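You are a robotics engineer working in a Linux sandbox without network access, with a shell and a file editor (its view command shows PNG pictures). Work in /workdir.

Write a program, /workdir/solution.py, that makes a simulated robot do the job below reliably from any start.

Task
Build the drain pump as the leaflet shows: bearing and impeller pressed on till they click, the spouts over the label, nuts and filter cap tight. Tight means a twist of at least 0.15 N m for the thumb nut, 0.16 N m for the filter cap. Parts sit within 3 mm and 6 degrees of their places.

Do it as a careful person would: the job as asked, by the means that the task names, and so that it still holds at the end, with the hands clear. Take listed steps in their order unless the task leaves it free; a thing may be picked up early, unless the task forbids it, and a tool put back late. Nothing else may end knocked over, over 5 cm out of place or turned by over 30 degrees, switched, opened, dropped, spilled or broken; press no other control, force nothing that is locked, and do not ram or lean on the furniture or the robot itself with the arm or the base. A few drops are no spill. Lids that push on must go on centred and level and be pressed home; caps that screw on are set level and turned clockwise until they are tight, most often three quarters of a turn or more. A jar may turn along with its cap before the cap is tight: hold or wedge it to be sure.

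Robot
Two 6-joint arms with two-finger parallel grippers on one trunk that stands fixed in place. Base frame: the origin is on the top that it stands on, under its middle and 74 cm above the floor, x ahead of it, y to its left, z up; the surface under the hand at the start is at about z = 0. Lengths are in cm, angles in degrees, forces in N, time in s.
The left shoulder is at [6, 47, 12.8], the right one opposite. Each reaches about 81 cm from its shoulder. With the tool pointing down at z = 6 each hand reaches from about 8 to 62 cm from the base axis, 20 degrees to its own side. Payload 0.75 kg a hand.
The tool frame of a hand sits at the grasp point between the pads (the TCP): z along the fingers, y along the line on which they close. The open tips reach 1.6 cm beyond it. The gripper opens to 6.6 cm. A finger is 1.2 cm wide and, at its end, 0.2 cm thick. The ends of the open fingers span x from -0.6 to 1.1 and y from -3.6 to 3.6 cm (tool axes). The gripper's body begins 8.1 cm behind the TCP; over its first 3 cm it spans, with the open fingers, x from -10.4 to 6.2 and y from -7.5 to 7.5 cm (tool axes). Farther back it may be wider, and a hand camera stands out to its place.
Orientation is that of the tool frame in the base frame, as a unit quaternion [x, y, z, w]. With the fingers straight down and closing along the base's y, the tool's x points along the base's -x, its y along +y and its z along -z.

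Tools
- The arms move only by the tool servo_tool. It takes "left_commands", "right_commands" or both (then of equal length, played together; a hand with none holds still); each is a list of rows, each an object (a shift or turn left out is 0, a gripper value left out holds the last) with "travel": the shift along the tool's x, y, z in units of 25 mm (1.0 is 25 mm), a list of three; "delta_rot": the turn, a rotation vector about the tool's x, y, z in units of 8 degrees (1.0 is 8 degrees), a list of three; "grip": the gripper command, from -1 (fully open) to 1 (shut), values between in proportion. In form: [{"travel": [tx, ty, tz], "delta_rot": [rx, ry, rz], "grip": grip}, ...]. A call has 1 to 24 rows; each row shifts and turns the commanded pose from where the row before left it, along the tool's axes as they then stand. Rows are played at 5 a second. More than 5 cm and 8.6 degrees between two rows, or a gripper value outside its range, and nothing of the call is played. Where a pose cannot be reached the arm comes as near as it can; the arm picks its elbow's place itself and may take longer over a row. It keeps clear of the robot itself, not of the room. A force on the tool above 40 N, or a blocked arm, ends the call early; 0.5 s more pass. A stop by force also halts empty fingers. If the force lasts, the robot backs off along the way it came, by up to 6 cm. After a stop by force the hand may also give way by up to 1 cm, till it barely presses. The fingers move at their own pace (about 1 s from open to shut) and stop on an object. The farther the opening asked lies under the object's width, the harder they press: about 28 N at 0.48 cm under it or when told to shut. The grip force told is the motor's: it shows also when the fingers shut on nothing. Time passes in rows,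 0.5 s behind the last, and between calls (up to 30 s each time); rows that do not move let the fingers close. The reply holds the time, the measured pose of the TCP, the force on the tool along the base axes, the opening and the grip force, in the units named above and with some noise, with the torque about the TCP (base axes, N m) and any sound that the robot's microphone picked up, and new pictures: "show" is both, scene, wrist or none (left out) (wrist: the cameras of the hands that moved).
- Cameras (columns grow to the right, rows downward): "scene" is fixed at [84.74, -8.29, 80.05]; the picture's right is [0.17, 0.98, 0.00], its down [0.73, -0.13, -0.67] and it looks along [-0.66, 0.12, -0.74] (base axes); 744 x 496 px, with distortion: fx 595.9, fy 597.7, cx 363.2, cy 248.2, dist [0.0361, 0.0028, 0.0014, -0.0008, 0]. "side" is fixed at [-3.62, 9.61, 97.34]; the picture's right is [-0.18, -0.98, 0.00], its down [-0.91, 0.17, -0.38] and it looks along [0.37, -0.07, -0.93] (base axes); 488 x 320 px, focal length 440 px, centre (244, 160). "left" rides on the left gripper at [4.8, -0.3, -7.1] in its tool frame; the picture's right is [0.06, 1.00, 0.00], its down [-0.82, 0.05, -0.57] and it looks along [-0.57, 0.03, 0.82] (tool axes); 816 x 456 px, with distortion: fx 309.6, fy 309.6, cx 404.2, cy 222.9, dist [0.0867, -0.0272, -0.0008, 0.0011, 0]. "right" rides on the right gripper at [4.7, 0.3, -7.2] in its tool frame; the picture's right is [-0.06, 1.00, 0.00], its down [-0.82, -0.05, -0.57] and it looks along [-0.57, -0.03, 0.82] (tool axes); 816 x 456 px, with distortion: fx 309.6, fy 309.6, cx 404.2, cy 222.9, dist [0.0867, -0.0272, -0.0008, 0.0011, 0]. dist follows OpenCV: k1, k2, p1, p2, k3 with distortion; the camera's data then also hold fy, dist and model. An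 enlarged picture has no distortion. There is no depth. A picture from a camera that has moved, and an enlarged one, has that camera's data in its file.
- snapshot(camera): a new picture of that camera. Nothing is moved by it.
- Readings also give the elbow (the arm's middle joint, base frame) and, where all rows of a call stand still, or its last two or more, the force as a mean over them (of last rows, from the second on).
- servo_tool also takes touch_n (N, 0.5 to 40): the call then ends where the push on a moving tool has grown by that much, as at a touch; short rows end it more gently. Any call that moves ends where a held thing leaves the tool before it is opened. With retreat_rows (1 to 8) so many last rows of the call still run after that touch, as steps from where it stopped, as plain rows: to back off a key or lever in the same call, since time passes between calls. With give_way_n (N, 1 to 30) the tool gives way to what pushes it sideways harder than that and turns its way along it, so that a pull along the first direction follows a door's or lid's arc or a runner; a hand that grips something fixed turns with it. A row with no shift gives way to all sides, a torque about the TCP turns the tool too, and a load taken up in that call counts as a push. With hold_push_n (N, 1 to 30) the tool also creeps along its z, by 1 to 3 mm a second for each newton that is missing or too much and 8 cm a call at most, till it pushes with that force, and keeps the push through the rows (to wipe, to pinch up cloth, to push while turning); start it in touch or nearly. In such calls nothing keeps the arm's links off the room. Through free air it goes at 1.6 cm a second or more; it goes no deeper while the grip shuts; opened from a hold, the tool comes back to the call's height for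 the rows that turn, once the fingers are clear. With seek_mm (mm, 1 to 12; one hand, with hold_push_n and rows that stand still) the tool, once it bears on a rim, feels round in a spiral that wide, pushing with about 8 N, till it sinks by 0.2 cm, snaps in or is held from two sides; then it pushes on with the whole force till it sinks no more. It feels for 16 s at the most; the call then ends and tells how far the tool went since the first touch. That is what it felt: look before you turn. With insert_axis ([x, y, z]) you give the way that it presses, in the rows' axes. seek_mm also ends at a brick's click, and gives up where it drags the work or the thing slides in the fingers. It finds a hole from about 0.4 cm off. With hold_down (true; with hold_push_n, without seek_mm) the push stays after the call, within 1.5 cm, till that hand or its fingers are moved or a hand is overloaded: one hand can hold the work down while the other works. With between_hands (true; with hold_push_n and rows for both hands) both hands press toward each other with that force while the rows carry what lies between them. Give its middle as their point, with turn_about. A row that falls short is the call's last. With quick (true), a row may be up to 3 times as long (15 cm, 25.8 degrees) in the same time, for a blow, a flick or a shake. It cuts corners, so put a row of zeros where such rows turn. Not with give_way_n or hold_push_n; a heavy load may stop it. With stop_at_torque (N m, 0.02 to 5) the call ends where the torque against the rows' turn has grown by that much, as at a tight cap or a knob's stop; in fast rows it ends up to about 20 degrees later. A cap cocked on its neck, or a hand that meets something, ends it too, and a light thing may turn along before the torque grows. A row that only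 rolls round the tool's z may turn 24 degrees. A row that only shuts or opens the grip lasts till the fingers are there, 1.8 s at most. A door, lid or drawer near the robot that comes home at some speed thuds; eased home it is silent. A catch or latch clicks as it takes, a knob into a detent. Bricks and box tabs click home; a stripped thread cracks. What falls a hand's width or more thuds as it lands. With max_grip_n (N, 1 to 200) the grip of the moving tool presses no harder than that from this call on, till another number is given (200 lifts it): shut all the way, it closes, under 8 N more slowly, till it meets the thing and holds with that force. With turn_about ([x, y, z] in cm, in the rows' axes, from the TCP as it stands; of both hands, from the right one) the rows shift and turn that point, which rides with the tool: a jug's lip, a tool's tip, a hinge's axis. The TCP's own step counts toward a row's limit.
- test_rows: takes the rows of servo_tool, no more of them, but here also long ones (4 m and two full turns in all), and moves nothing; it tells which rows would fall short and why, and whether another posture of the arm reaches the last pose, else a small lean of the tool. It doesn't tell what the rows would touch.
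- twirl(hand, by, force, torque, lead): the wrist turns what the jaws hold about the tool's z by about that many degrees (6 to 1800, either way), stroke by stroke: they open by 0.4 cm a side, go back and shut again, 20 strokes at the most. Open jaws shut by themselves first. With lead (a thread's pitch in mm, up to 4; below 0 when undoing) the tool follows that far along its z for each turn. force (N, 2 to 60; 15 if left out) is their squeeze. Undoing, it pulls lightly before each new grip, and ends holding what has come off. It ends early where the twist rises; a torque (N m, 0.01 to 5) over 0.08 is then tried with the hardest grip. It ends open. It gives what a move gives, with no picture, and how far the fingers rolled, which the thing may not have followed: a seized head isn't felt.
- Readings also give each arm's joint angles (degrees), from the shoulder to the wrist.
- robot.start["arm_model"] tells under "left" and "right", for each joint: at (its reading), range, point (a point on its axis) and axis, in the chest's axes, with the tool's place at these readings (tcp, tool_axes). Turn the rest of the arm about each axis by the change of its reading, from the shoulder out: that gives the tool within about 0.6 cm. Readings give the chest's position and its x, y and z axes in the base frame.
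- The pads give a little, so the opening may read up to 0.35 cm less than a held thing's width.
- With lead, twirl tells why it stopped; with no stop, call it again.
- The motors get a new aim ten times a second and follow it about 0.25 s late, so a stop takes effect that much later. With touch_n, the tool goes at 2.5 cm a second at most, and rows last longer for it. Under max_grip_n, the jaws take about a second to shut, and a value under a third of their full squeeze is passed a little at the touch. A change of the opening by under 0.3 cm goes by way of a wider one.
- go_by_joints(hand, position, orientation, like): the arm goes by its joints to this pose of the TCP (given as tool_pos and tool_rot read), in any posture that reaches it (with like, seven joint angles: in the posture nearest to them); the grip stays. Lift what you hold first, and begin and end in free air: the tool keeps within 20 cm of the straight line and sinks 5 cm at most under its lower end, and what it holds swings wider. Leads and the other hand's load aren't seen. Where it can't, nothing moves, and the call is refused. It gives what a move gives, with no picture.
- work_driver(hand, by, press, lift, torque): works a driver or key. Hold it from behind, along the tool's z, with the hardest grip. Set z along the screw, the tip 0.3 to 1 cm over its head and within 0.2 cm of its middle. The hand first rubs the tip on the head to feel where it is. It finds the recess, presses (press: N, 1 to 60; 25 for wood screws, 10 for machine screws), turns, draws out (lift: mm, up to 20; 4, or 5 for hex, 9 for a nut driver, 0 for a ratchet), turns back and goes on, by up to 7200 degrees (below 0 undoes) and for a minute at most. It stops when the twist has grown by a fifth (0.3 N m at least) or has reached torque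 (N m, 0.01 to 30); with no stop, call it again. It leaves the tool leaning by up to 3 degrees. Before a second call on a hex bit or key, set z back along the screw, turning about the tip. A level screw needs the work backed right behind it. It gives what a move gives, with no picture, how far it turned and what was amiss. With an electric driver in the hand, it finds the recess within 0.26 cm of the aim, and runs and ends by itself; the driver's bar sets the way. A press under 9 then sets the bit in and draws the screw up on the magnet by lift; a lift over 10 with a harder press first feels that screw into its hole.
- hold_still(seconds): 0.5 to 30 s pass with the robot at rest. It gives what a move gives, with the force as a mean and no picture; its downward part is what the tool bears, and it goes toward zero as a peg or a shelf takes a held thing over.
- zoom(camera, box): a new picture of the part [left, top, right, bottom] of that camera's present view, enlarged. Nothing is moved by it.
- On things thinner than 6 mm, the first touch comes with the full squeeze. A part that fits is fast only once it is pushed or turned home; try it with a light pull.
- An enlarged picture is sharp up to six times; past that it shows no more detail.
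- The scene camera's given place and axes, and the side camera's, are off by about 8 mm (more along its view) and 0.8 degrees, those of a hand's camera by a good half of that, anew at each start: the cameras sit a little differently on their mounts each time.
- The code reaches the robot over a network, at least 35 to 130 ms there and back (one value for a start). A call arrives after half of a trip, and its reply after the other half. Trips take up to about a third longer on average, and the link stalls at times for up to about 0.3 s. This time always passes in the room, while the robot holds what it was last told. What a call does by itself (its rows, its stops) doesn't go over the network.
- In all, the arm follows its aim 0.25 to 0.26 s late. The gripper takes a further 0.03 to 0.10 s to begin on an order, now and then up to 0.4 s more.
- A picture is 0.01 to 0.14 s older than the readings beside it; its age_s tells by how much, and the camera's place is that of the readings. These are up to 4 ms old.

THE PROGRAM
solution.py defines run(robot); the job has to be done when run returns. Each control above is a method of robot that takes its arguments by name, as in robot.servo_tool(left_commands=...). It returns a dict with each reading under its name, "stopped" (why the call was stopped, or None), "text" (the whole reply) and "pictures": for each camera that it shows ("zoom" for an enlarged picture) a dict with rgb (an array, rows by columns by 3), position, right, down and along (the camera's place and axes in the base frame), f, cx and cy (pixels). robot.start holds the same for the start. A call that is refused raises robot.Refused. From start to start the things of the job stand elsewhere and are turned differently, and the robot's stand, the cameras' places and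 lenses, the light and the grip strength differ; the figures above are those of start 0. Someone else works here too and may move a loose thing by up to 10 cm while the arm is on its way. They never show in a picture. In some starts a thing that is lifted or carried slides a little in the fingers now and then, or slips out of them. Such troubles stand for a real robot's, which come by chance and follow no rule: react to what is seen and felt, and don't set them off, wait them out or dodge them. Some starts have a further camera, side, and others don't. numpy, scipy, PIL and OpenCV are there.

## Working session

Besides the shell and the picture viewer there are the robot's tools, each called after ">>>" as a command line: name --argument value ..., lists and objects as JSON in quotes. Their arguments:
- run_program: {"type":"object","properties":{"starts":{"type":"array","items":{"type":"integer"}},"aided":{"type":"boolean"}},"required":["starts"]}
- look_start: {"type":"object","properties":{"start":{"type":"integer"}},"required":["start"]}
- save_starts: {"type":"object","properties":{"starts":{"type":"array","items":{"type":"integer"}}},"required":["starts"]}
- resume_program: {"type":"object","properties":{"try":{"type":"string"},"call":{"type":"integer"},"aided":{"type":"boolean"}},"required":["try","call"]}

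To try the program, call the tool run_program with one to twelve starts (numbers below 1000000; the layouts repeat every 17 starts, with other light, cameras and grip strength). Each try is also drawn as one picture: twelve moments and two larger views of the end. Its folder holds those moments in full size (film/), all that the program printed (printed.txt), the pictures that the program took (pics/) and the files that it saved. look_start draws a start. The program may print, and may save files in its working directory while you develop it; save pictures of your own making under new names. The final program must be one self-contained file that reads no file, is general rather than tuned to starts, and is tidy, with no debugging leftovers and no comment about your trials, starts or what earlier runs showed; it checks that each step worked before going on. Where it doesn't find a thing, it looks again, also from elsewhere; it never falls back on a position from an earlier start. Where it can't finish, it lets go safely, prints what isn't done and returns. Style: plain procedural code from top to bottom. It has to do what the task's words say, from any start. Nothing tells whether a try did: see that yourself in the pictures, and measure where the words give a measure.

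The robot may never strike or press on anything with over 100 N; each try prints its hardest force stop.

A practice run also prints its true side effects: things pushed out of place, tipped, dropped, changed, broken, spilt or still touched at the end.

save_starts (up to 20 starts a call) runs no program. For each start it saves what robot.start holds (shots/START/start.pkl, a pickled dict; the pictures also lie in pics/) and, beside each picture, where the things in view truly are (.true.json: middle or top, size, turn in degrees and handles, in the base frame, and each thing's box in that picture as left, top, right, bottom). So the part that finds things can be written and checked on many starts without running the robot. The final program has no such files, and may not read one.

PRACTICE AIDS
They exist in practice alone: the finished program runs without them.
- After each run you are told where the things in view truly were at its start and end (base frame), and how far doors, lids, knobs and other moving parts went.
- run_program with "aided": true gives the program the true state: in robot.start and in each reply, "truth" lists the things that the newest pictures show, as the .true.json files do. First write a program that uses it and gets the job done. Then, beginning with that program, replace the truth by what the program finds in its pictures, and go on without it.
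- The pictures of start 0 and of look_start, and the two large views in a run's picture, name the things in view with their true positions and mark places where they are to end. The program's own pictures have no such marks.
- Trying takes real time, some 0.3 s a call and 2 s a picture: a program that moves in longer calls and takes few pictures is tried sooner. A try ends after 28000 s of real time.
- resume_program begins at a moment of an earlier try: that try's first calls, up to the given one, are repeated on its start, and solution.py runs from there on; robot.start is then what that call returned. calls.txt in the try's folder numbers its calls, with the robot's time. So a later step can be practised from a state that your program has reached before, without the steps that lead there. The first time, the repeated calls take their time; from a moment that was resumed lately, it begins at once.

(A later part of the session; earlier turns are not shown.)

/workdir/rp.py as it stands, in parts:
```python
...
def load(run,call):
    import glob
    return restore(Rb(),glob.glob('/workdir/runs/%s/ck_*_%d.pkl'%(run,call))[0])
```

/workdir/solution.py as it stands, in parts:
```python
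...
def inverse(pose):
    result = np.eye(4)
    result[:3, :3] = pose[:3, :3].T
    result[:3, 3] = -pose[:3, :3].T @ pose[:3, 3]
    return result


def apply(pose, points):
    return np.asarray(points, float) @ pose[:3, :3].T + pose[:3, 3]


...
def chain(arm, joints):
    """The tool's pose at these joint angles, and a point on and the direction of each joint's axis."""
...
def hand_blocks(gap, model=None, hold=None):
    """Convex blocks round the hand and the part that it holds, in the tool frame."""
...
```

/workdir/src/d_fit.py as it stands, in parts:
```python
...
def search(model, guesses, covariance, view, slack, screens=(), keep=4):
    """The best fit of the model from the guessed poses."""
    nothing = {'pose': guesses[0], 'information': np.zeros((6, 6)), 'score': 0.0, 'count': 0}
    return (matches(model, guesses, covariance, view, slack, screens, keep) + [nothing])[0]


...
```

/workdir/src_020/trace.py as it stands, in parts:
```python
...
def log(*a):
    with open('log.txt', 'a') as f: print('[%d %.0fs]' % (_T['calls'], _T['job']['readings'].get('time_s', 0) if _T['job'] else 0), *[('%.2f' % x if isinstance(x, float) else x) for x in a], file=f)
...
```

```bash
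cd /workdir && sed -n 84,160p src/e_arm.py; cat mock.py; cat build.sh nl.sh ed.py
```

```text
    return call(arm['job'], 'servo_tool', **{arm['name'] + '_commands': rows}, **options)


def play(arm, aims, gap=None, rest=0, **options):
    """Plays the steps between successive joint aims as rows; gives the last reply."""
    poses = [chain(arm, aim - arm['errors'][:6])[0] for aim in aims]
    rows = []
    for before, after in zip(poses, poses[1:]):
        step = step_between(np.eye(4), inverse(before) @ after)
        pieces = int(max(np.linalg.norm(step[:3]) / 4.9, np.degrees(np.linalg.norm(step[3:])) / 8.5)) + 1
        rows += [{'travel': (step[:3] / pieces / 2.5).tolist(), 'delta_rot': (np.degrees(step[3:]) / pieces / 8).tolist()}
                 for _ in range(pieces)]
    rows += [{} for _ in range(rest)]
    if gap is not None:
        rows[0]['grip'] = grip_for(gap)
    for first in range(0, len(rows), 24):
        reply = servo(arm, rows[first:first + 24], **options)
        if reply['stopped']:
            break
    return reply


def drive(arm, path, pressing=False, **options):
    """Moves through the joint angles, aiming past each by what the joint's friction holds back."""
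    last, lag = joints_of(arm), arm['lag']
    aims = [last + lag]
    for joints in path:
        lag = np.clip(lag + 12 * (joints - last), -STICKING, STICKING)
        aims.append(joints + lag)
        last = joints
    reply = play(arm, aims, **options)
    arm['lag'] = 0 * lag if reply['stopped'] else aims[-1] - joints_of(arm) if pressing else lag
    return reply


def path_through(arm, poses, pace, joints):
    """Joint angles along straight lines through the poses, at most pace (cm) apart and slowing toward each."""
    path = []
    for pose in poses:
        start, goal = chain(arm, joints)[0], solve_joints(arm, pose)
        swing = max(np.abs(goal - joints).max(), np.degrees(np.linalg.norm(step_between(start, pose)[3:])))
        count = int(np.ceil(max(np.linalg.norm(pose[:3, 3] - start[:3, 3]) / pace, swing / 7.5, 1)))
        for share in np.r_[np.arange(1, count), count - 0.3, count] / count:
            between = chain(arm, joints + share * (goal - joints))[0]
            between[:3, 3] = start[:3, 3] + share * (pose[:3, 3] - start[:3, 3])
            straight, rounded = solve_joints(arm, between), joints + share * (goal - joints)
            path.append(straight if reaches(arm, between) and np.abs(straight - rounded).max() < 40 else rounded)
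        joints = goal
    return path


def move(arm, *poses, pace=3.0, **options):
    return drive(arm, path_through(arm, poses, pace, joints_of(arm)), **options)


def settle(arm, pose, within=0.3, tries=3):
    """Repeats a move in free air until the soft joints have come near enough."""
    for _ in range(tries):
        miss = step_between(tool_pose(arm), pose)
        if np.linalg.norm(miss[:3]) < within and np.degrees(np.linalg.norm(miss[3:])) < 3 * within:
            return
        drive(arm, [solve_joints(arm, pose)], rest=1)


def lowered(arm, joints, point, height):
    """The joint angles after the shoulder alone has brought a point of the tool to a height."""
    joints = joints.copy()
    for _ in range(3):
        pose, axes = chain(arm, joints)
        place = apply(pose, point)
        joints[1] += np.degrees((height - place[2]) / np.cross(axes[1][1], place - axes[1][0])[2])
    return joints


def trim(arm, point, target, within, tries=4):
    """Turns waist and elbow, the finest joints, until lowering the shoulder would land a point of the tool on the target."""
    for attempt in range(tries + 1):
"""kinematic mock: checks planning logic on all layouts. usage: mock.py start..."""
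import sys, pickle, json, os, time, glob, traceback
os.environ['OPENBLAS_NUM_THREADS']='1'
import numpy as np
def one(n):
    S={}
    exec(compile(open('/workdir/solution.py').read(),'solution.py','exec'),S)
    g=type('G',(),{k:staticmethod(v) if callable(v) else v for k,v in S.items() if not k.startswith('__')})
    os.makedirs('/tmp/mock/%d'%n,exist_ok=True); os.chdir('/tmp/mock/%d'%n)
    if os.path.exists('log.txt'): os.remove('log.txt')
    start=pickle.load(open('/workdir/shots/%d/start.pkl'%n,'rb'))
    seen={}
    for f in glob.glob('/workdir/shots/%d/pics/*.true.json'%n):
        for t in json.load(open(f))['things']:
            if t['name'] in S['_NAMES']: seen[t['name'],tuple(t['centre'])]=t
    W=[]
    for t in seen.values():
        k=S['_NAMES'][t['name']]; p=g.truth_pose(t)
        if t['tilt']>2:
            p=g.shift(*t['centre'])@g.turn('y',-t['tilt'])@g.turn('z',t['yaw'])@g.shift(*-g.middle_of(S['MODELS'][k]))@g.shift(y={'motor':-1.1}.get(k,0))
        W.append({'kind':k,'pose':p,'turned':0})
    if len(W)!=11: print('only',[w['kind'] for w in W])
    ring=[w for w in W if w['kind']=='ring'][0]
    W.append({'kind':'collar','pose':g.shift(ring['pose'][0,3]-9.3,ring['pose'][1,3]-4.6,0.9)})
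    hits={}
    class R:
        class Refused(Exception): pass
        def __init__(s):
            s.start=start; s.t=0; s.A={}
            for a in('left','right'):
                p=g.shift(*start[a+'_tool_pos']); p[:3,:3]=S['Rotation'].from_quat(start[a+'_tool_rot']).as_matrix()
                s.A[a]={'p':p,'gap':6.6,'held':None,'T':0.1,'mount':g.inverse(p)@g.camera_pose(start['pictures'][a])}
        def reply(s,stopped=None,text=''):
            r={'time_s':s.t,'stopped':stopped,'text':text or 'time_s','pictures':{'zoom':None}}
            for a,A in s.A.items():
                r.update({a+'_tool_pos':A['p'][:3,3].tolist(),a+'_tool_rot':S['Rotation'].from_matrix(A['p'][:3,:3]).as_quat().tolist(),a+'_finger_gap':A['gap'],a+'_force':[0,0,0],a+'_wrist_torque':[0,0,A['T']],a+'_gripper_force':0})
            return r
        def zoom(s,camera,box):
            s.t+=.15; r=s.reply(); p=dict(start['pictures'][camera]); h,w=p['rgb'].shape[:2]; json.dumps(box)
            assert 0<=box[0]<box[2]<=w and 0<=box[1]<box[3]<=h,box
            z=w/(box[2]-box[0]); p.update(f=p['f']*z,cx=(p['cx']-box[0])*z,cy=(p['cy']-box[1])*z,dist=None)
            if camera in s.A:
                c=s.A[camera]['p']@s.A[camera]['mount']; p.update(position=c[:3,3],right=c[:3,0],down=c[:3,1],along=c[:3,2])
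            r['pictures']={'zoom':p}; return r
        def servo_tool(s,**k):
            a='left' if 'left_commands' in k else 'right'; A=s.A[a]; rows=k[a+'_commands']; text=''
            json.dumps(k)
            assert 1<=len(rows)<=24
            s.t+=.6
            for r in rows:
                s.t+=.2
                tr=np.array(r.get('travel',[0,0,0]))*2.5; ro=np.array(r.get('delta_rot',[0,0,0]))*8.
                assert np.linalg.norm(tr)<=5 and (np.linalg.norm(ro)<=8.6 or (not tr.any() and not ro[:2].any() and abs(ro[2])<=24)),r
                if 'grip' in r:
                    want=(1-r['grip'])*3.3; tip=g.apply(A['p'],S['TIP'])
                    if len(rows)==1: s.t+=.6
                    if want>A['gap'] or not A['held']:
                        if A['held']:
                            w=A['held']; A['held']=None; w['on']=w['pose'][2,3]>8
                            low=g.apply(w['pose'],S['MODELS'][w['kind']]['points'])[:,2].min()
                            if low<1.3 and g.tilt(w['pose'])<45 and (w['kind']!='rotor' or g.distance(w['pose'],W[[x['kind'] for x in W].index('motor')]['pose'])>1): w['pose']=g.swung(g.shift(z=.9-w['pose'][2,3])@w['pose'],w['pose'][:3,2],S['UP'])
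                        old=A['gap']; A['gap']=want
                        for w in W:
                            for G in (S['GRIPS'].get(w['kind']),S['SIDE_GRIPS'].get(w['kind'])):
                                if G and want<G['width']<old and not w.get('buried') and np.linalg.norm(g.apply(w['pose'],(0,0,G['height']))-tip)<(1.9 if w['kind']=='cap' else 1.0) and G['width']-.1>A['gap']:
                                    A['gap']=G['width']-.1; A['held']=w; A['hold']=g.inverse(A['p'])@w['pose']
                d=g.shift(*tr); d[:3,:3]=S['Rotation'].from_rotvec(np.radians(ro)).as_matrix()
                before=A['p']; A['p']=A['p']@d; w=A['held']; A['T']=.1*np.sign(ro[2]) if ro[2] else A['T']
                if w and w['kind'] in('nut','cap') and not tr.any() and ro[2]>0:
                    w['turned']+=ro[2]; full={'nut':2300,'cap':1080}[w['kind']]
                    w['pose'][2,3]=.9+S['THREADS'][w['kind']]['tight']+.7*max(0,1-w['turned']/full)
                    if w['turned']>full:
                        A['T']=.4
                        if 'stop_at_torque' in k: return s.reply('torque')
                elif w and tr.any() and not w.get('on'):
                    z=w['pose'][2,3]; w['pose']=A['p']@A['hold']
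                    if w['kind'] in S['CLICKING'] and z>S['HEIGHTS'][w['kind']][1]+.9>w['pose'][2,3]: text='heard: snap'
                for pose in (A['p'],g.nudged(before,g.step_between(before,A['p'])/2)):
                  for o in W:
                    if o is not w and not o.get('buried') and g.distance(o['pose'],pose)<22:
                        loc=g.apply(g.inverse(pose)@o['pose'],S['MODELS'][o['kind']]['points'][::2])
                        c=min((loc@b['planes'][:,:3].T+b['planes'][:,3]).max(axis=1).min() for b in s.blocks(A['gap']))
                        if c<-0.1: hits.setdefault((o['kind'],w and w['kind']),[]).append((S['_T']['calls'],round(float(c),1)))
            return s.reply(None,text)
        cache={}
        def blocks(s,gap):
            gap=round(gap,1)
            if gap not in s.cache: s.cache[gap]=g.hand_blocks(gap)
            return s.cache[gap]
    robot=R()
    def nearest(kind,pose): return min((w for w in W if w['kind']==kind),key=lambda w:np.linalg.norm(w['pose'][:3,3]-pose[:3,3]))
    def matches(model,guesses,covariance,view,slack,screens=(),keep=4,least=0):
        np.linalg.inv(covariance)
        kinds=[k for k,v in S['MODELS'].items() if v is model] or (['motor'] if model is S['HOUSED_MOTOR'] else [])
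        info=np.linalg.inv(g.spread(.02,.02,.2,.2))
        if not kinds: return [{'pose':guesses[0],'information':info,'score':.8,'count':200}]
        out=[]; mid=g.middle_of(model)
        for w in W:
            if w['kind']==kinds[0] and any(np.linalg.norm(g.apply(w['pose'],mid)-g.apply(q,mid))<slack*1.25+.5 and g.angle_between(q[:3,2],w['pose'][:3,2])<16 for q in guesses):
                if slack==.7 and w['pose'][2,3]<guesses[0][2,3]: w['pose'][2,3]=guesses[0][2,3]
                if slack==.7 and w['kind']=='housing':
                    for o in W: o['buried']=o['kind'] in('rotor','bearing','impeller','ring')
                c=len(g.visible_edges(model,w['pose'],view,[*view['screens'],*screens])[0])
                g.log(' look',kinds[0],c)
                out.append({'pose':g.nearest_twin(kinds[0],w['pose'].copy(),guesses[0]),'information':info,'score':.7,'count':c})
        return out
    S.update(matches=matches,has_colour=lambda *a:True,make_view=lambda p:g.make_lens(p)|{'screens':[]},trace=lambda *a:None,checkpoint=lambda job,name,*e:g.log('CHECKPOINT',name),STICKING=np.zeros(6))
    t0=time.process_time()
    try: S['run'](robot)
    except Exception: print(''.join(traceback.format_exc().splitlines(True)[-9:]))
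    L=open('log.txt').read()
    print(n,'calls',S['_T']['calls'],'t %.0f cpu %.0f'%(robot.t,time.process_time()-t0),'visits',L.count('VISIT'),'reloc',[l.split()[3] for l in L.splitlines() if 'RELOCATE' in l],'hits',{k:(len(v),v[0][0],min(x[1] for x in v)) for k,v in hits.items()},flush=True)
for n in sys.argv[1:]: one(int(n))
#!/bin/sh
# build.sh [exp] : dev build ; build.sh final : clean build
cd /workdir
if [ "$1" = final ]; then cat src/[a-k]_*.py | grep -v '# DEV$' > solution.py
else cat src/[a-k]_*.py src/trace.py ${1:+exp/$1.py} > solution.py; fi
python -c "import ast;ast.parse(open('solution.py').read())" && wc -l solution.py
#!/bin/sh
# nl.sh RUN from_call to_call : compact log
awk -v a=$2 -v b=${3:-99999} '{n=substr($1,2)+0; if(n>=a&&n<=b)print}' runs/$1/log.txt | sed 's/ gf [0-9.]*//; s/servo_tool stopped//; s/; the commanded pose is now the measured one//; s/np.float64//g; s/array//g; s/ q \[.* \([-0-9.]*\) *\]$/ q6 \1/; s/  */ /g' | grep -v "TRUTH [a-z]" | cut -c1-${W:-190}
def sub(f,a,b,n=1):
    f='/workdir/src/'+f+'.py'; s=open(f).read(); assert s.count(a)>=1,(f,a); assert n==0 or s.count(a)==1,('many',f,a); open(f,'w').write(s.replace(a,b))
def between(f,a,b,new):
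    f='/workdir/src/'+f+'.py'; s=open(f).read(); i=s.index(a); j=s.index(b,i+1) if b else len(s); open(f,'w').write(s[:i]+new+s[j:])
```

```bash
cd /workdir && ls; ls -d runs/* 2>/dev/null | tail -15; cat rc.py tv.py
```

```text
a.pkl
b.pkl
build.sh
cal.pkl
dev.py
dimfit.py
ed.py
exp
hs.py
ins.py
lg.sh
mock.py
mont.py
motor_fit.pkl
nl.sh
old
pics
pmodels.py
rc.py
resume.sh
rp.py
runs
shots
solution.py
sp.py
src
src_020
st.py
start0
t1.py
t10.py
t11.py
t12.py
t13.py
t14.py
t2.py
t3.py
t4.py
t5.py
t6.py
t7.py
t8.py
t9.py
tv.py
two.py
runs/020_start8
runs/020_start9
runs/021_start13
runs/022_start1
runs/022_start10
runs/022_start11
runs/022_start12
runs/022_start13
runs/022_start15
runs/022_start3
runs/022_start4
runs/022_start5
runs/022_start6
runs/022_start8
runs/022_start9
# rc.py RUN KIND n...: recognise on traced cells
import sys
exec(open('/workdir/solution.py').read())
from tv import traces
from PIL import Image, ImageDraw
src=open('/workdir/dev.py').read(); exec(src[src.index('def overlay'):src.index('def traces')]); exec(src[src.index('def view_of'):])
def colour_of(kind,pose,view):
    eye, pixels = view['pose'][:3, 3], project(view, apply(pose, MODELS[kind]['points']))
    grid = np.stack(np.meshgrid(*np.linspace(pixels.min(axis=0), pixels.max(axis=0), 24).T), axis=2)
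    far = apply(view['pose'], 200 * np.dstack([(grid - view['centre']) / view['f'], np.ones((24, 24))]).reshape(-1, 3))
    inside = hides(MODELS[kind], apply(inverse(pose), eye), apply(inverse(pose), far)) & in_view(view, far)
    c=np.median(sample(view['image'], grid).reshape(-1, 3)[inside], axis=0); l=np.log(c+4); return c,l[[0,2]]-l[1]
if __name__=='__main__':
  T=traces('runs/'+sys.argv[1]); kind=sys.argv[2]; ims=[]
  for n in sys.argv[3:]:
    t=T[int(n)]; v=view_of(t); c=[float(x) for x in t['name'].split()[1:]]; place=board_place(*c[:2]) if c[2]<2 else np.array(c)+(0,0,.5)
    fits=[]
    for tipped in (False,True):
        fits+=matches(MODELS[kind],stances(kind,place,tipped),spread(5,.5,10,10) if tipped else spread(5,.3,2,5),v,6.5,(),3+3*tipped,0.08)
    fits.sort(key=lambda f:-f['score'])
    for f in fits[:3]: print(n,'%.2f'%f['score'],f['count'],f['pose'][:3,3],'%.0f'%tilt(f['pose']),has_colour(kind,f['pose'],v),*colour_of(kind,f['pose'],v))
    ims.append(overlay(v,[(MODELS[kind],f['pose']) for f in fits[:1]],t['text']))
  sheet(ims,'pics/m.png',2,.8)
# tv.py rundir n1 n2 ... : sheet of traced views -> pics/m.png   (env C cols, S scale, RAW=1 no overlay)
import sys,pickle,os,cv2,numpy as np
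from PIL import Image,ImageDraw
def traces(d):
    out={}
    with open(d+'/trace.pkl','rb') as f:
        while True:
            try: t=pickle.load(f)
            except Exception: return out
            out[t['n']]=t
if __name__=='__main__':
    ims=[]
    for a in sys.argv[1:]:
        if not a.isdigit(): T=traces(a if '/' in a else 'runs/'+a); continue
        t=T[int(a)]; im=np.ascontiguousarray((255*(cv2.imdecode(t['jpg'],1)/255.)**float(os.environ.get('G',.6))).astype('uint8'))
        for k,P in enumerate(t['pts'] if not os.environ.get('RAW') else []):
            for x,y in P: cv2.circle(im,(int(round(x*8)),int(round(y*8))),8,[(255,0,255),(0,255,255),(255,255,0),(255,80,0)][k%4],-1,cv2.LINE_AA,3)
        im=Image.fromarray(im)
        if 'tool' in t['view']: im=im.rotate(180)
        sc=float(os.environ.get('S',.6)); im=im.resize((int(im.width*sc),int(im.height*sc)),Image.LANCZOS)
        ImageDraw.Draw(im).text((3,3),t['text'],fill=(255,255,0),font_size=13); ims.append(im)
    cols=min(len(ims),int(os.environ.get('C',3))); w=max(i.width for i in ims);h=max(i.height for i in ims)
    M=Image.new('RGB',(w*cols,h*((len(ims)+cols-1)//cols)))
    for k,i in enumerate(ims): M.paste(i,(w*(k%cols),h*(k//cols)))
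    M.save('pics/m.png')
```

```bash
cd /workdir && cat runs/022_start5/printed.txt | head; ls runs/022_start5; W=170 ./nl.sh 022_start5 60 245 | grep -v "rivals" | grep -i "rotor\|RELOC\|SITE\|CHECK\|set down\|shut\|MISS\|!" | head -60
```

```text
Stopped because the bearing is nowhere to be seen. Not done: bearing, impeller, ring, housing, nut, nut, nut, filter, cap.
calls.txt
ck_bearing_947.pkl
ck_motor_147.pkl
ck_rotor_184.pkl
film
film.png
log.txt
pics
printed.txt
solution.py
tr
trace.pkl
[67 70s] #053 rotor s=0.56 n=226 [27.09 5.94 0.97] tilt 0.3 d [-0.02 0.01 0.07 -0.12 0.31 0.57]
[144 182s] ! servo_tool None ["left hand out of reach, approached as far as the arm can: row 10 (row 10: the arm would meet the robot's body; short by 1.1 cm and 2.0 degr
[146 186s] ! servo_tool None ["right hand out of reach, approached as far as the arm can: row 9 (row 9: the arm would meet the robot's body; short by 0.5 cm and 3.0 degre
[147 186s] CHECKPOINT motor real 496 cpu 57
[147 186s] SITE [23. -1.5] 150.00 39 ['housing']
[147 186s] RELOCATE housing right 0.64 lean 0.00 tool tilt 0.42 to 0
[152 195s] shut right [ 17.87 -10.21 6.74] axis [-0.26 0.22] gap 4.90 F [-0.9, -2.2, 3.3] T [0.26, 0.14, 0.04] q6 
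[157 202s] set down right [ 27.5 -32.5 0.89] axis [0.51 0.26] gap 4.90 F [-2.9, -2.3, 9.2] T [-0.12, 0.1, 0.0] q6 -6.5
[164 208s] SITE [23. -1.5] 150.00 39 []
[164 208s] RELOCATE motor left 0.54 lean 0.00 tool tilt 0.05 to 0
[172 223s] shut left [38.43 2.6 5.92] axis [ 0.08 -0.03] gap 5.33 F [-9.1, 12.3, 0.1] T [-0.13, -0.06, 0.06] q6 27.8
[177 230s] set down left [23.46 -1.88 1.53] axis [-3.28 4.69] gap 5.33 F [-0.2, -1.1, -2.1] T [0.04, 0.01, 0.07] q6 10.3
[183 236s] #105 rotor s=0.13 n=132 [27.63 5.58 0.89] tilt 1.0 d [ 0.5 -0.33 -0. 0.11 1.04 3.95]
[184 236s] CHECKPOINT rotor real 609 cpu 61
[184 236s] FIT rotor left
[186 241s] #107 rotor s=0.09 n=222 [27.81 5.78 1.06] tilt 0.6 d [ 0.62 -0.18 0.16 0.27 0.58 -3.85]
[187 241s] #108 rough rotor s=0.23 n=127 [28.86 1.14 1. ] tilt 0.1 d [ 1.67 -4.82 0.1 -0.04 0.11 0.01]
[188 241s] #109 rotor s=0.28 n=165 [28.8 0.62 1.08] tilt 1.2 d [ 1.61 -5.34 0.18 0.74 0.94 -0.16]
[188 241s] LOSE rotor [27.19 5.96 0.9 ]
[192 244s] #113 lead rotor s=0.61 n=214 [26.74 5.95 1.94] tilt 89.6
[192 244s] #114 lead rotor s=0.45 n=225 [23.58 2.22 0.95] tilt 25.0
[192 244s] #115 lead rotor s=0.45 n=227 [ 47.59 -11.82 3.64] tilt 89.2
[197 249s] #119 rough rotor s=0.40 n=227 [26.58 6.12 2.01] tilt 88.8 d [-0.16 0.17 0.08 -0.01 0.86 -1.46]
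[198 249s] #120 rotor s=0.41 n=226 [26.61 6.08 1.95] tilt 89.1 d [-0.13 0.13 0.01 -0.03 0.51 -1.25]
[199 249s] LOSE rotor [26.74 5.95 1.94]
[203 253s] #124 rough rotor s=0.45 n=118 [22.61 2.51 0.24] tilt 15.8 d [-0.97 0.29 -0.71 7.13 -6. -0.3 ]
[204 253s] #125 rotor s=0.48 n=128 [22.83 2.69 0.34] tilt 13.6 d [-0.75 0.47 -0.61 9.02 -7.31 -0.39]
[206 253s] LOSE rotor [23.58 2.22 0.95]
[210 261s] #129 rough rotor s=0.36 n=206 [ 48.49 -12.23 4. ] tilt 88.9 d [ 0.9 -0.41 0.36 0.31 0. -0.11]
[211 261s] #130 rotor s=0.35 n=226 [48.57 -7.24 3.72] tilt 82.7 d [ 0.98 4.58 0.07 -1.74 10.1 175.16]
[211 261s] LOSE rotor [ 47.59 -11.82 3.64]
[216 268s] #134 lead rotor s=0.59 n=226 [26.86 5.86 1.59] tilt 91.0
[216 268s] #135 lead rotor s=0.50 n=203 [23.24 6.09 1.61] tilt 89.1
[216 268s] #136 lead rotor s=0.47 n=106 [24.25 17.64 1.66] tilt 20.9
[220 272s] #139 rough rotor s=0.58 n=207 [26.72 5.88 1.55] tilt 90.4 d [-0.14 0.02 -0.04 0.04 0.64 -0.31]
[221 272s] #140 rotor s=0.57 n=215 [26.73 5.95 1.79] tilt 88.3 d [-0.13 0.09 0.2 0.09 2.71 -1.37]
```

```bash
cd /workdir && W=210 ./nl.sh 022_start8 515 600 | grep -v "rivals" | head -70
```

```text
[516 714s] #213 motor s=0.74 n=235 [22.04 -0.45 1.02] tilt 0.3 d [-0.03 0.08 0.1 -0.1 0.14 -0.52]
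[517 714s] #214 fitted nut s=0.69 n=296 [19.73 4.64 9.04] tilt 0.1 d [-0.02 -0.03 0.1 0.01 -0.15 0. ]
[517 714s] FASTENED nut True (([-0.03, -0.02, 0.1 ]), (0.1))
[518 714s] ! snapshot None ['taken']
[518 714s] TRUTH ('motor', [21.8, -1.6, 5.6], 144.0) ('b nut', [20.2, 4.5, 9.7], -80.0)
[518 714s] CHECKPOINT nut real 1976 cpu 79
[518 714s] RELOCATE nut right 1.15 lean 20.00 tool tilt 6.91 to 0
[520 719s] #215 rough nut s=0.74 n=254 [ 15.3 -32.39 0.32] tilt 23.1 d [ -0.05 -0.1 -0.06 4.29 4.95 -20.62]
[521 719s] #216 nut s=0.75 n=249 [ 15.29 -32.38 0.32] tilt 23.1 d [-0.07 -0.09 -0.06 -9.89 1.27 12.72]
[523 722s] ! servo_tool None ["right hand out of reach, approached as far as the arm can: row 3 (row 3: the arm would meet the robot's body; short by 0.5 cm and 0.0 degrees)"]
[523 722s] down [ 14.95 -32.43 0.92] right [ 14.78 -32.44 1.87] axis [-4.73 -0.98] gap 3.83 F [0.3, 1.0, 3.5] T [-0.07, 0.12, 0.07] q6 49.8
[523 722s] MISSED right [ 14.78 -32.44 1.87] axis [-4.73 -0.98] gap 3.83 F [0.3, 1.0, 3.5] T [-0.07, 0.12, 0.07] q6 49.8
[526 729s] VISIT right [ 14.97 -32.42 1.15] [ 11.52 -38.37 17.48]
[527 729s] #217 rough nut s=0.71 n=302 [ 15.24 -32.51 0.4 ] tilt 20.3 d [-0.09 -0.18 0.04 -3.73 4.01 -1.96]
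[528 729s] #218 nut s=0.71 n=302 [ 15.23 -32.5 0.38] tilt 19.7 d [-0.09 -0.17 0.02 -3.41 4.61 -2.66]
[528 729s] RELOCATE nut right 1.35 lean 10.00 tool tilt 9.82 to 0
[529 735s] ! servo_tool None ["right hand out of reach, approached as far as the arm can: row 21 (row 21: the arm would meet the robot's body; short by 0.5 cm and 0.0 degrees)"]
[530 735s] #219 rough nut s=0.78 n=298 [ 15.19 -32.4 0.38] tilt 19.6 d [-0.04 0.09 -0. -1.83 -0.03 3.69]
[531 735s] #220 nut s=0.78 n=298 [ 15.2 -32.41 0.39] tilt 19.5 d [ -0.04 0.09 0.01 6.59 0.83 -20.15]
[531 735s] RELOCATE nut right 1.46 lean 10.00 tool tilt 10.37 to 0
[534 744s] #221 rough nut s=0.80 n=267 [ 15.16 -32.41 0.35] tilt 19.3 d [-0.05 0.05 0. -0.6 0.23 1.94]
[535 744s] #222 nut s=0.78 n=269 [ 15.11 -32.42 0.36] tilt 17.7 d [ -0.1 0.04 0.01 -16.04 0.35 46.11]
[537 746s] ! servo_tool None ["right hand out of reach, approached as far as the arm can: row 2 (row 2: the arm would meet the robot's body; short by 0.4 cm and 0.0 degrees)"]
[537 746s] down [ 14.92 -32.45 0.88] right [ 14.73 -32.55 1.94] axis [-9.2 -3.17] gap 3.80 F [-0.6, 1.4, 3.2] T [-0.08, -0.01, 0.01] q6 83.8
[537 746s] MISSED right [ 14.73 -32.55 1.94] axis [-9.2 -3.17] gap 3.80 F [-0.6, 1.4, 3.2] T [-0.08, -0.01, 0.01] q6 83.8
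[540 753s] VISIT right [ 14.91 -32.46 1.09] [ 11.52 -38.35 17.55]
[541 753s] #223 rough nut s=0.70 n=303 [ 15.2 -32.52 0.4 ] tilt 20.2 d [ 0. -0.08 0.13 0.83 -1.13 -0.59]
[542 753s] #224 nut s=0.71 n=303 [ 15.19 -32.53 0.43] tilt 20.0 d [-0.01 -0.1 0.15 0.4 -1. -0.64]
[542 753s] RELOCATE nut right 1.77 lean 10.00 tool tilt 12.40 to 0
[543 758s] ! servo_tool None ["right hand out of reach, approached as far as the arm can: row 17 (row 17: the arm would meet the robot's body; short by 0.4 cm and 0.0 degrees)"]
[544 758s] #225 rough nut s=0.79 n=299 [ 15.18 -32.45 0.4 ] tilt 19.0 d [ -0.01 0.09 -0.03 32.9 3.3 -94.38]
[545 758s] #226 nut s=0.80 n=298 [ 15.18 -32.44 0.4 ] tilt 19.2 d [ -0.01 0.1 -0.03 34.37 3.51 -97.59]
[546 760s] ! servo_tool None ["right hand out of reach, approached as far as the arm can: row 3 (row 3: the arm would meet the robot's body; short by 0.6 cm and 0.0 degrees)"]
[547 761s] ! servo_tool None ["right hand out of reach, approached as far as the arm can: row 1 (row 1: the arm would meet the robot's body; short by 1.0 cm and 0.0 degrees)"]
[547 761s] down [ 14.91 -32.47 0.96] right [ 14.28 -32.93 4.72] axis [-10.31 -5.5 ] gap 3.80 F [-0.7, 1.7, 4.2] T [-0.03, 0.08, -0.06] q6 
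[547 761s] MISSED right [ 14.28 -32.93 4.72] axis [-10.31 -5.5 ] gap 3.80 F [-0.7, 1.7, 4.2] T [-0.03, 0.08, -0.06] q6 
[550 768s] VISIT right [ 14.89 -32.5 1.18] [ 8.91 -42.83 17.45]
[551 768s] #227 rough nut s=0.79 n=300 [ 15.14 -32.66 0.45] tilt 18.8 d [-0.04 -0.18 0.09 -0.32 0.78 -0.78]
[552 768s] #228 nut s=0.80 n=300 [ 15.16 -32.63 0.42] tilt 19.0 d [-0.02 -0.15 0.06 0.04 0.55 -1.52]
[552 768s] RELOCATE nut right 1.94 lean 10.00 tool tilt 14.30 to 0
[554 772s] #229 rough nut s=0.81 n=268 [ 15.16 -32.41 0.32] tilt 19.2 d [ 0. 0.22 -0.1 0.34 -0.12 0.9 ]
[555 772s] #230 nut s=0.82 n=268 [ 15.16 -32.41 0.32] tilt 19.4 d [ 0.01 0.22 -0.1 1.63 -0.25 -3.09]
[555 772s] RELOCATE nut right 2.17 lean 10.00 tool tilt 16.28 to 0
[556 777s] ! servo_tool None ["right hand out of reach, approached as far as the arm can: row 16 (row 16: the arm would meet the robot's body; short by 0.4 cm and 0.0 degrees)"]
[557 777s] #231 rough nut s=0.81 n=298 [ 15.13 -32.49 0.35] tilt 19.1 d [-0.12 -0.07 0.25 -0.22 0.13 1.1 ]
[558 777s] #232 nut s=0.83 n=298 [ 15.14 -32.49 0.36] tilt 19.2 d [-0.12 -0.07 0.26 -8.7 -0.66 25.49]
[558 777s] RELOCATE nut right 2.27 lean 20.00 tool tilt 13.34 to 0
[560 785s] ! servo_tool None ["right hand out of reach, approached as far as the arm can: row 3 (row 3: the arm would meet the robot's body; short by 0.4 cm and 0.0 degrees)"]
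[561 785s] #233 rough nut s=0.89 n=251 [ 15.17 -32.5 0.35] tilt 18.9 d [ 0. -0.04 0.1 0.18 0.27 -0.73]
[562 785s] #234 nut s=0.88 n=251 [ 15.17 -32.5 0.34] tilt 19.0 d [ 0. -0.04 0.1 -0.09 0.18 -0.06]
[563 786s] ! servo_tool None ["right hand out of reach, approached as far as the arm can: row 1 (row 1: the arm would meet the robot's body; short by 1.5 cm and 5.0 degrees)"]
[564 787s] ! servo_tool None ["right hand out of reach, approached as far as the arm can: row 1 (row 1: the arm would meet the robot's body; short by 1.0 cm and 2.0 degrees)"]
[564 787s] down [ 14.86 -32.42 0.89] right [ 14.5 -33.28 5.58] axis [ -2.35 -13.28] gap 3.80 F [-1.1, 0.1, 3.5] T [-0.11, 0.04, -0.04] q6 76.4
[564 787s] MISSED right [ 14.5 -33.28 5.58] axis [ -2.35 -13.28] gap 3.80 F [-1.1, 0.1, 3.5] T [-0.11, 0.04, -0.04] q6 76.4
[567 794s] VISIT right [ 14.88 -32.51 1.09] [ 8.97 -42.81 17.5 ]
[568 794s] #235 rough nut s=0.79 n=300 [ 15.12 -32.63 0.38] tilt 19.1 d [-0.04 -0.14 0.1 -0.25 -0. -0.03]
[569 794s] #236 nut s=0.80 n=300 [ 15.11 -32.64 0.4 ] tilt 19.1 d [-0.05 -0.15 0.12 -0.27 0.02 -0.1 ]
[569 794s] RELOCATE nut right 2.04 lean 10.00 tool tilt 10.87 to 0
[572 802s] #237 rough nut s=0.79 n=298 [ 15.18 -32.43 0.34] tilt 19.4 d [ 0.07 0.22 -0.07 0.09 -0.32 2.54]
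[573 802s] #238 nut s=0.79 n=298 [ 15.17 -32.44 0.32] tilt 19.2 d [ 0.06 0.21 -0.08 -1.3 -0.23 6.36]
[575 805s] ! servo_tool None ["right hand out of reach, approached as far as the arm can: row 2 (row 2: the arm would meet the robot's body; short by 0.4 cm and 0.0 degrees)"]
[575 805s] down [ 14.91 -32.54 0.78] right [ 14.72 -32.41 1.53] axis [-10.35 3.19] gap 3.80 F [0.2, 2.0, 2.8] T [-0.04, 0.03, 0.03] q6 -126.1
[576 806s] shut right [ 14.74 -32.49 1.48] axis [-10.36 3.31] gap 2.02 F [-1.0, 0.8, 4.0] T [-0.04, -0.06, 0.06] q6 -125.9
[578 808s] #239 held nut s=0.73 n=248 [ 15.09 -32.54 2.78] tilt 19.7 d [ 0.1 -0.05 0.21 -1.34 -0.48 -0.48]
[581 814s] #240 held nut s=0.76 n=248 [ 22.29 -32.34 2.88] tilt 0.8 d [ 0.01 0.01 -0.02 0.01 0.02 0.13]
[582 816s] set down right [ 22.57 -32.43 0.97] axis [0.16 0.1 ] gap 2.02 F [0.2, -0.4, 8.9] T [-0.06, 0.2, 0.13] q6 -8.2
[585 822s] VISIT right [ 22.57 -32.43 1.76] [ 17.33 -36.77 17.77]
[586 822s] #241 rough nut s=0.78 n=299 [ 22.62 -32.48 1.01] tilt 0.4 d [ 0.05 -0.04 0.11 -0.39 0.02 0.05]
[587 822s] #242 nut s=0.78 n=300 [ 22.61 -32.47 1.02] tilt 0.4 d [ 0.04 -0.04 0.12 -0.36 0.15 0.01]
[587 822s] FIT nut right
```

```bash
cd /workdir && grep -h "MISSED\|shut right .* 14.74" runs/022_start8/log.txt | sed 's/gap.* q / q /'; grep -c "robot's body" runs/022_*/log.txt; grep -B1 -A1 "robot's body" runs/022_start5/log.txt | grep -i "visit\|body" | cut -c1-220 | head -20; sed -n 525,526p runs/022_start8/calls.txt | cut -c1-300
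```

```text
[523 722s]    MISSED right [ 14.78 -32.44   1.87] axis [-4.73 -0.98]  q [ 62.9 -24.5 154.3  -5.1  47.3  49.8]
[537 746s]    MISSED right [ 14.73 -32.55   1.94] axis [-9.2  -3.17]  q [ 67.1 -28.4 157.2 -10.3  45.1  83.8]
[547 761s]    MISSED right [ 14.28 -32.93   4.72] axis [-10.31  -5.5 ]  q [ 71.1 -37.4 156.2 -10.   52.9 -80. ]
[564 787s]    MISSED right [ 14.5  -33.28   5.58] axis [ -2.35 -13.28]  q [ 47.4 -41.9 156.7   9.   53.9  76.4]
[576 806s]    shut right [ 14.74 -32.49   1.48] axis [-10.36   3.31]  q [  73.6  -22.3  154.7  -14.6   48.8 -125.9]
runs/022_start1/log.txt:0
runs/022_start10/log.txt:0
runs/022_start11/log.txt:0
runs/022_start12/log.txt:0
runs/022_start13/log.txt:0
runs/022_start15/log.txt:8
runs/022_start3/log.txt:0
runs/022_start4/log.txt:0
runs/022_start5/log.txt:18
runs/022_start6/log.txt:0
runs/022_start8/log.txt:11
runs/022_start9/log.txt:0
[144 182s]    ! servo_tool None ["left hand out of reach, approached as far as the arm can: row 10 (row 10: the arm would meet the robot's body; short by 1.1 cm and 2.0 degrees)"]
[144 182s] VISIT left [13.  45.   1.6] [ 8.33 47.18 17.46]
[146 186s]    ! servo_tool None ["right hand out of reach, approached as far as the arm can: row 9 (row 9: the arm would meet the robot's body; short by 0.5 cm and 3.0 degrees)"]
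[146 186s] VISIT right [ 13.  -45.    1.6] [  9.23 -46.64  17.62]
[292 367s]    ! servo_tool None ["left hand out of reach, approached as far as the arm can: row 9 (row 9: the arm would meet the robot's body; short by 0.5 cm and 1.0 degrees)"]
[292 367s] VISIT left [13.  45.   1.6] [ 8.46 47.03 17.4 ]
[294 370s]    ! servo_tool None ["right hand out of reach, approached as far as the arm can: row 10 (row 10: the arm would meet the robot's body; short by 1.3 cm and 1.0 degrees)"]
[294 370s] VISIT right [ 13.  -45.    1.6] [  8.49 -47.18  17.89]
[408 514s]    ! servo_tool None ["left hand out of reach, approached as far as the arm can: row 10 (row 10: the arm would meet the robot's body; short by 0.8 cm and 2.0 degrees)"]
[408 514s] VISIT left [13.  45.   1.6] [ 8.25 47.04 17.44]
[424 538s]    ! servo_tool None ["right hand out of reach, approached as far as the arm can: row 14 (row 14: the arm would meet the robot's body; short by 0.8 cm and 3.0 degrees)"]
[424 538s] VISIT right [ 13.  -45.    1.6] [  9.58 -47.52  18.32]
[498 608s]    ! servo_tool None ["right hand out of reach, approached as far as the arm can: row 17 (row 17: the arm would meet the robot's body; short by 0.7 cm and 0.0 degrees)"]
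[498 608s] VISIT right [ 13.  -45.    1.6] [  8.39 -48.54  19.61]
[546 670s]    ! servo_tool None ["left hand out of reach, approached as far as the arm can: row 10 (row 10: the arm would meet the robot's body; short by 2.6 cm and 1.0 degrees)"]
[546 670s] VISIT left [13.  45.   1.6] [ 8.58 48.67 18.75]
[618 742s]    ! servo_tool None ["left hand out of reach, approached as far as the arm can: row 10 (row 10: the arm would meet the robot's body; short by 2.5 cm and 1.0 degrees)"]
[618 742s] VISIT left [13.  45.   1.6] [ 8.7  48.58 18.71]
[639 772s]    ! servo_tool None ["right hand out of reach, approached as far as the arm can: row 16 (row 16: the arm would meet the robot's body; short by 1.5 cm and 2.0 degrees)"]
[639 772s] VISIT right [ 13.  -45.    1.6] [  8.95 -48.4   18.65]
525 725.2 s servo_tool
526 728.7 s servo_tool
```

View /workdir/start0/pics/000_scene.png

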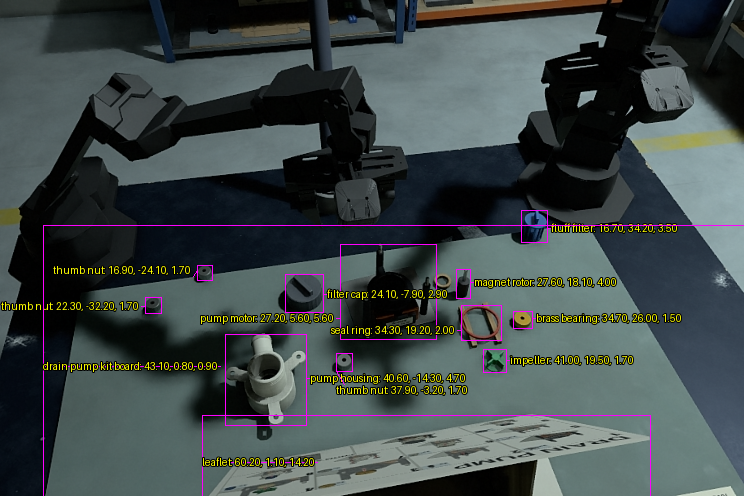

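```bash
cd /workdir && cat > /tmp/t.py <<'E'
exec(open('/workdir/solution.py').read())
job=pickle.load(open('/workdir/runs/022_start5/ck_motor_147.pkl','rb'))[0]
arm=job['arms'][1]
for q in ([62.9,-24.5,154.3,-5.1,47.3,49.8],[67.1,-28.4,157.2,-10.3,45.1,83.8],[71.1,-37.4,156.2,-10.,52.9,-80.],[47.4,-41.9,156.7,9.,53.9,76.4],[73.6,-22.3,154.7,-14.6,48.8,-125.9]):
    p,ax=chain(arm,np.array(q))
    out=[]
    for z in (0,4,8,12,16,20):
        pt=np.array([[6,-47,z]])
        loc=apply(inverse(p),pt)
        # true distance to blocks by sampling
        d=9e9
        for k,b in enumerate(hand_blocks(3.8)):
            c=b['corners']; w=np.random.dirichlet(np.ones(len(c))*.15,4000)@c
            e=np.linalg.norm(w-loc,axis=1).min()
            if e<d: d,kk=e,k
        out.append((z,round(d,1),kk))
    print(p[:3,3],'wrist',ax[4][0]-arm['shoulder'],out)
E
python /tmp/t.py; grep -h "robot's body" -A1 runs/0[12]*_start*/log.txt | grep VISIT | awk '{$1="";$2="";print}' | sort | uniq | head -30
```

```text
[ 14.94 -32.4    3.47] wrist [ 7.3  14.27 10.56] [(0, np.float64(14.0), 0), (4, np.float64(11.7), 1), (8, np.float64(9.9), 1), (12, np.float64(9.5), 1), (16, np.float64(9.6), 1), (20, np.float64(9.8), 3)]
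[ 14.8  -32.69   3.55] wrist [ 5.58 13.22 10.42] [(0, np.float64(12.2), 1), (4, np.float64(9.3), 1), (8, np.float64(7.6), 1), (12, np.float64(7.0), 1), (16, np.float64(7.5), 1), (20, np.float64(9.6), 3)]
[ 13.73 -32.96   6.26] wrist [ 4.15 12.11 13.  ] [(0, np.float64(13.9), 1), (4, np.float64(10.7), 1), (8, np.float64(8.1), 1), (12, np.float64(6.8), 1), (16, np.float64(6.4), 1), (20, np.float64(7.8), 1)]
[ 14.72 -33.8    7.13] wrist [ 7.87  8.56 13.72] [(0, np.float64(14.2), 1), (4, np.float64(10.7), 1), (8, np.float64(7.9), 1), (12, np.float64(6.4), 1), (16, np.float64(5.7), 1), (20, np.float64(7.0), 1)]
[ 14.2  -32.55   2.99] wrist [ 4.6  15.62  9.79] [(0, np.float64(12.7), 2), (4, np.float64(9.7), 2), (8, np.float64(7.6), 2), (12, np.float64(7.4), 2), (16, np.float64(7.8), 2), (20, np.float64(8.8), 2)]
  VISIT left [13. 45. 1.6] [ 7.8 47.12 17.37]
  VISIT left [13. 45. 1.6] [ 7.88 47.01 17.51]
  VISIT left [13. 45. 1.6] [ 8.07 46.96 17.45]
  VISIT left [13. 45. 1.6] [ 8.25 47.04 17.44]
  VISIT left [13. 45. 1.6] [ 8.25 47.04 17.51]
  VISIT left [13. 45. 1.6] [ 8.33 47.18 17.46]
  VISIT left [13. 45. 1.6] [ 8.41 48.4 18.54]
  VISIT left [13. 45. 1.6] [ 8.46 47.03 17.4 ]
  VISIT left [13. 45. 1.6] [ 8.48 47.31 17.61]
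  VISIT left [13. 45. 1.6] [ 8.57 47.13 17.38]
  VISIT left [13. 45. 1.6] [ 8.58 48.67 18.75]
  VISIT left [13. 45. 1.6] [ 8.7 48.58 18.71]
  VISIT left [13. 45. 1.6] [ 8.79 48.83 18.67]
  VISIT left [13. 45. 2.] [ 8.55 47.15 17.74]
  VISIT left [13. 45. 2.] [ 8.73 47.03 18.04]
  VISIT left [13. 45. 2.] [ 8.74 46.74 17.73]
  VISIT left [13. 45. 2.] [ 8.9 46.92 17.64]
  VISIT right [ 13. -45. 1.6] [ 8.24 -47.11 17.43]
  VISIT right [ 13. -45. 1.6] [ 8.39 -48.54 19.61]
  VISIT right [ 13. -45. 1.6] [ 8.49 -47.18 17.89]
  VISIT right [ 13. -45. 1.6] [ 8.5 -46.89 17.3 ]
  VISIT right [ 13. -45. 1.6] [ 8.65 -47.15 17.51]
  VISIT right [ 13. -45. 1.6] [ 8.77 -47.27 17.84]
  VISIT right [ 13. -45. 1.6] [ 8.87 -48.77 18.97]
  VISIT right [ 13. -45. 1.6] [ 8.9 -48.65 19.1 ]
  VISIT right [ 13. -45. 1.6] [ 8.95 -48.4 18.65]
  VISIT right [ 13. -45. 1.6] [ 9.1 -46.88 17.72]
  VISIT right [ 13. -45. 1.6] [ 9.13 -46.91 17.68]
  VISIT right [ 13. -45. 1.6] [ 9.23 -46.64 17.62]
  VISIT right [ 13. -45. 1.6] [ 9.58 -47.52 18.32]
```

```bash
cd /workdir && cat hs.py; python hs.py 022_start10 022_start12 | cut -c1-250 | head -40
```

```text
import sys,re
# hs.py RUN...: heights at each look during screwing; P(z..z,Fz) marks a pressed stroke
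for run in sys.argv[1:]:
    print('==',run); out=[]; cur=[]
    for l in open('runs/%s/log.txt'%run):
        m=re.match(r'\[(\d+) (\d+)s\]\s*(.*)',l)
        if not m: continue
        t=m[3]; b=re.findall(r'\[([^\[\]]*)\]',t)
        if t.startswith('step'): cur.append(float(re.search(r' F \[(.*?)\]',t)[1].split(',')[2])); continue
        if cur: out.append('P%d'%(sum(cur)/len(cur))); cur=[]
        if t.startswith('straddle'): z0=float(b[0].split()[2]); out=[m[1],'l' if 'left' in t else 'r','s%d'%round(10*(float(b[1].split()[2])-z0))]
        if t.startswith('offset'): out.append('%d'%round(10*(float(b[1].split()[2])-z0)))
        if 'stopped' in t: out.append('STOP')
        if t.startswith('FASTENED'): print(*out,*t.split()[1:3])
== 022_start10
214 r s-1 -1 P7 2 2 2 3 3 3 3 3 3 3 3 2 2 P9 2 P8 3 P6 4 nut False
294 r s-2 -2 P8 nut True
332 r s-3 1 P5 8 7 8 8 8 7 5 5 5 5 4 5 STOP nut False
386 r s0 -1 P2 4 3 6 nut False
413 r s-2 -2 P2 3 P5 nut True
476 r s1 -1 P4 8 8 8 9 nut False
504 r s0 2 P3 7 9 9 nut False
530 r s0 -1 P6 6 8 8 9 9 9 nut False
565 r s0 4 P6 9 nut False
585 r s0 -1 P3 7 STOP nut False
605 r s0 0 P5 6 6 8 7 7 nut False
640 r s-2 0 P3 5 7 7 9 8 nut False
== 022_start12
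233 r s2 0 P10 1 1 2 2 2 2 2 2 2 2 2 2 2 P9 2 P8 2 P9 3 P8 2 P9 nut True
335 r s0 -2 P5 6 7 7 7 7 6 7 8 8 8 8 5 7 nut False
394 r s0 0 P9 5 5 5 P6 5 nut False
428 r s-1 -1 P9 6 nut False
450 r s-2 -1 P6 4 P6 5 nut False
477 r s0 0 P6 nut True
513 r s1 -2 P2 8 9 nut False
535 r s-3 0 P1 5 7 8 7 9 nut False
566 r s0 -1 P2 5 4 5 7 6 7 9 nut False
606 r s-4 -2 P5 2 5 6 P6 7 nut False
639 r s1 -1 P3 nut True
698 r s1 1 P7 4 1 4 2 6 3 P8 cap True
```

```bash
cd /workdir && cat > mv.py <<'E'
import sys,re,glob,numpy as np
# mv.py BATCH...: motor track: jumps > 1.2 cm between accepted sightings, LOSE events of checked parts
for d in sorted(sum((glob.glob('runs/%s_start*'%b) for b in sys.argv[1:]),[])):
    last=None; out=[]; stage=''; first=None
    for l in open(d+'/log.txt'):
        if 'CHECKPOINT' in l: stage=l.split()[3]
        m=re.search(r'^\[(\d+) .*#\d+ motor s=([\d.]+) n=\d+ \[(.*?)\]',l)
        if m and float(m[2])>.5:
            p=np.array([float(x) for x in m[3].split()])[:2]
            if last is not None and np.linalg.norm(p-last)>1.2: out.append('%s@%s %s->%s'%(stage,m[1],last.round(0),p.round(0)))
            last=p
    print(d[5:],*out,'end',last)
E
python mv.py 020 022
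```

```text
020_start0 motor@83 [28.  6.]->[23. -0.] cap@627 [24.  2.]->[23.  2.] end [22.54  1.62]
020_start12 motor@82 [35. -6.]->[24. -0.] end [23.75  0.84]
020_start13 motor@104 [38.  2.]->[24.  1.] end [24.87  0.97]
020_start14 motor@71 [16.  2.]->[17.  0.] motor@83 [17.  0.]->[23.  0.] end [23.47  1.87]
020_start16 motor@81 [17.  2.]->[23.  2.] end [23.29  1.76]
020_start2 motor@74 [17. -0.]->[23. -0.] end [23.06  1.48]
020_start3 motor@72 [38. -4.]->[37. -6.] motor@84 [37. -6.]->[23. -0.] end [22.49  0.17]
020_start5 motor@101 [38.  3.]->[23. -2.] end [23.23 -1.84]
020_start6 motor@170 [38.  2.]->[23.  0.] end [22.7   0.57]
020_start7 motor@59 [23. -3.]->[24. -2.] motor@71 [24. -2.]->[23.  0.] end [22.95  1.45]
020_start8 motor@94 [22. -9.]->[23. -1.] end [21.48 -0.44]
020_start9 motor@67 [ 12. -25.]->[ 15. -24.] motor@105 [ 15. -24.]->[21.  1.] motor@143 [21.  1.]->[25. -2.] motor@147 [25. -2.]->[23. -1.] motor@175 [23. -1.]->[21. -3.] motor@212 [21. -3.]->[23. -1.] end [23.14 -1.4 ]
022_start1 motor@86 [39.  7.]->[25. -0.] end [25.34  0.77]
022_start10 motor@61 [ 16. -23.]->[ 18. -23.] motor@74 [ 18. -23.]->[24.  0.] end [23.65  1.35]
022_start11 motor@102 [30.  5.]->[23. -0.] nut@335 [23.  0.]->[24.  2.] end [25.23  1.99]
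022_start12 motor@87 [35. -7.]->[25.  0.] end [24.37  0.6 ]
022_start13 motor@109 [38.  2.]->[25.  1.] nut@412 [25.  2.]->[23.  2.] end [23.    2.74]
022_start15 motor@192 [29. -2.]->[31. -4.] motor@210 [31. -4.]->[27. -1.] motor@311 [26. -2.]->[24.  0.] end [ 2.452e+01 -2.000e-02]
022_start3 motor@77 [38. -4.]->[37. -6.] motor@92 [37. -6.]->[23. -0.] end [23.66  1.15]
022_start4 motor@96 [40. 14.]->[23. -0.] nut@318 [23. -0.]->[24.  2.] nut@525 [24.  1.]->[25. -0.] end [24.72 -0.85]
022_start5 motor@182 [39.  3.]->[23. -2.] end [23.46 -1.78]
022_start6 motor@92 [38.  1.]->[39.  2.] motor@106 [39.  2.]->[23. -0.] nut@340 [23. -0.]->[22. -0.] nut@459 [22.  0.]->[22.  2.] end [21.99  1.72]
022_start8 motor@179 [22. -9.]->[23. -1.] end [22.45 -0.03]
022_start9 motor@75 [ 12. -25.]->[ 15. -24.] motor@93 [ 15. -24.]->[23.  0.] end [21.08  0.82]
```

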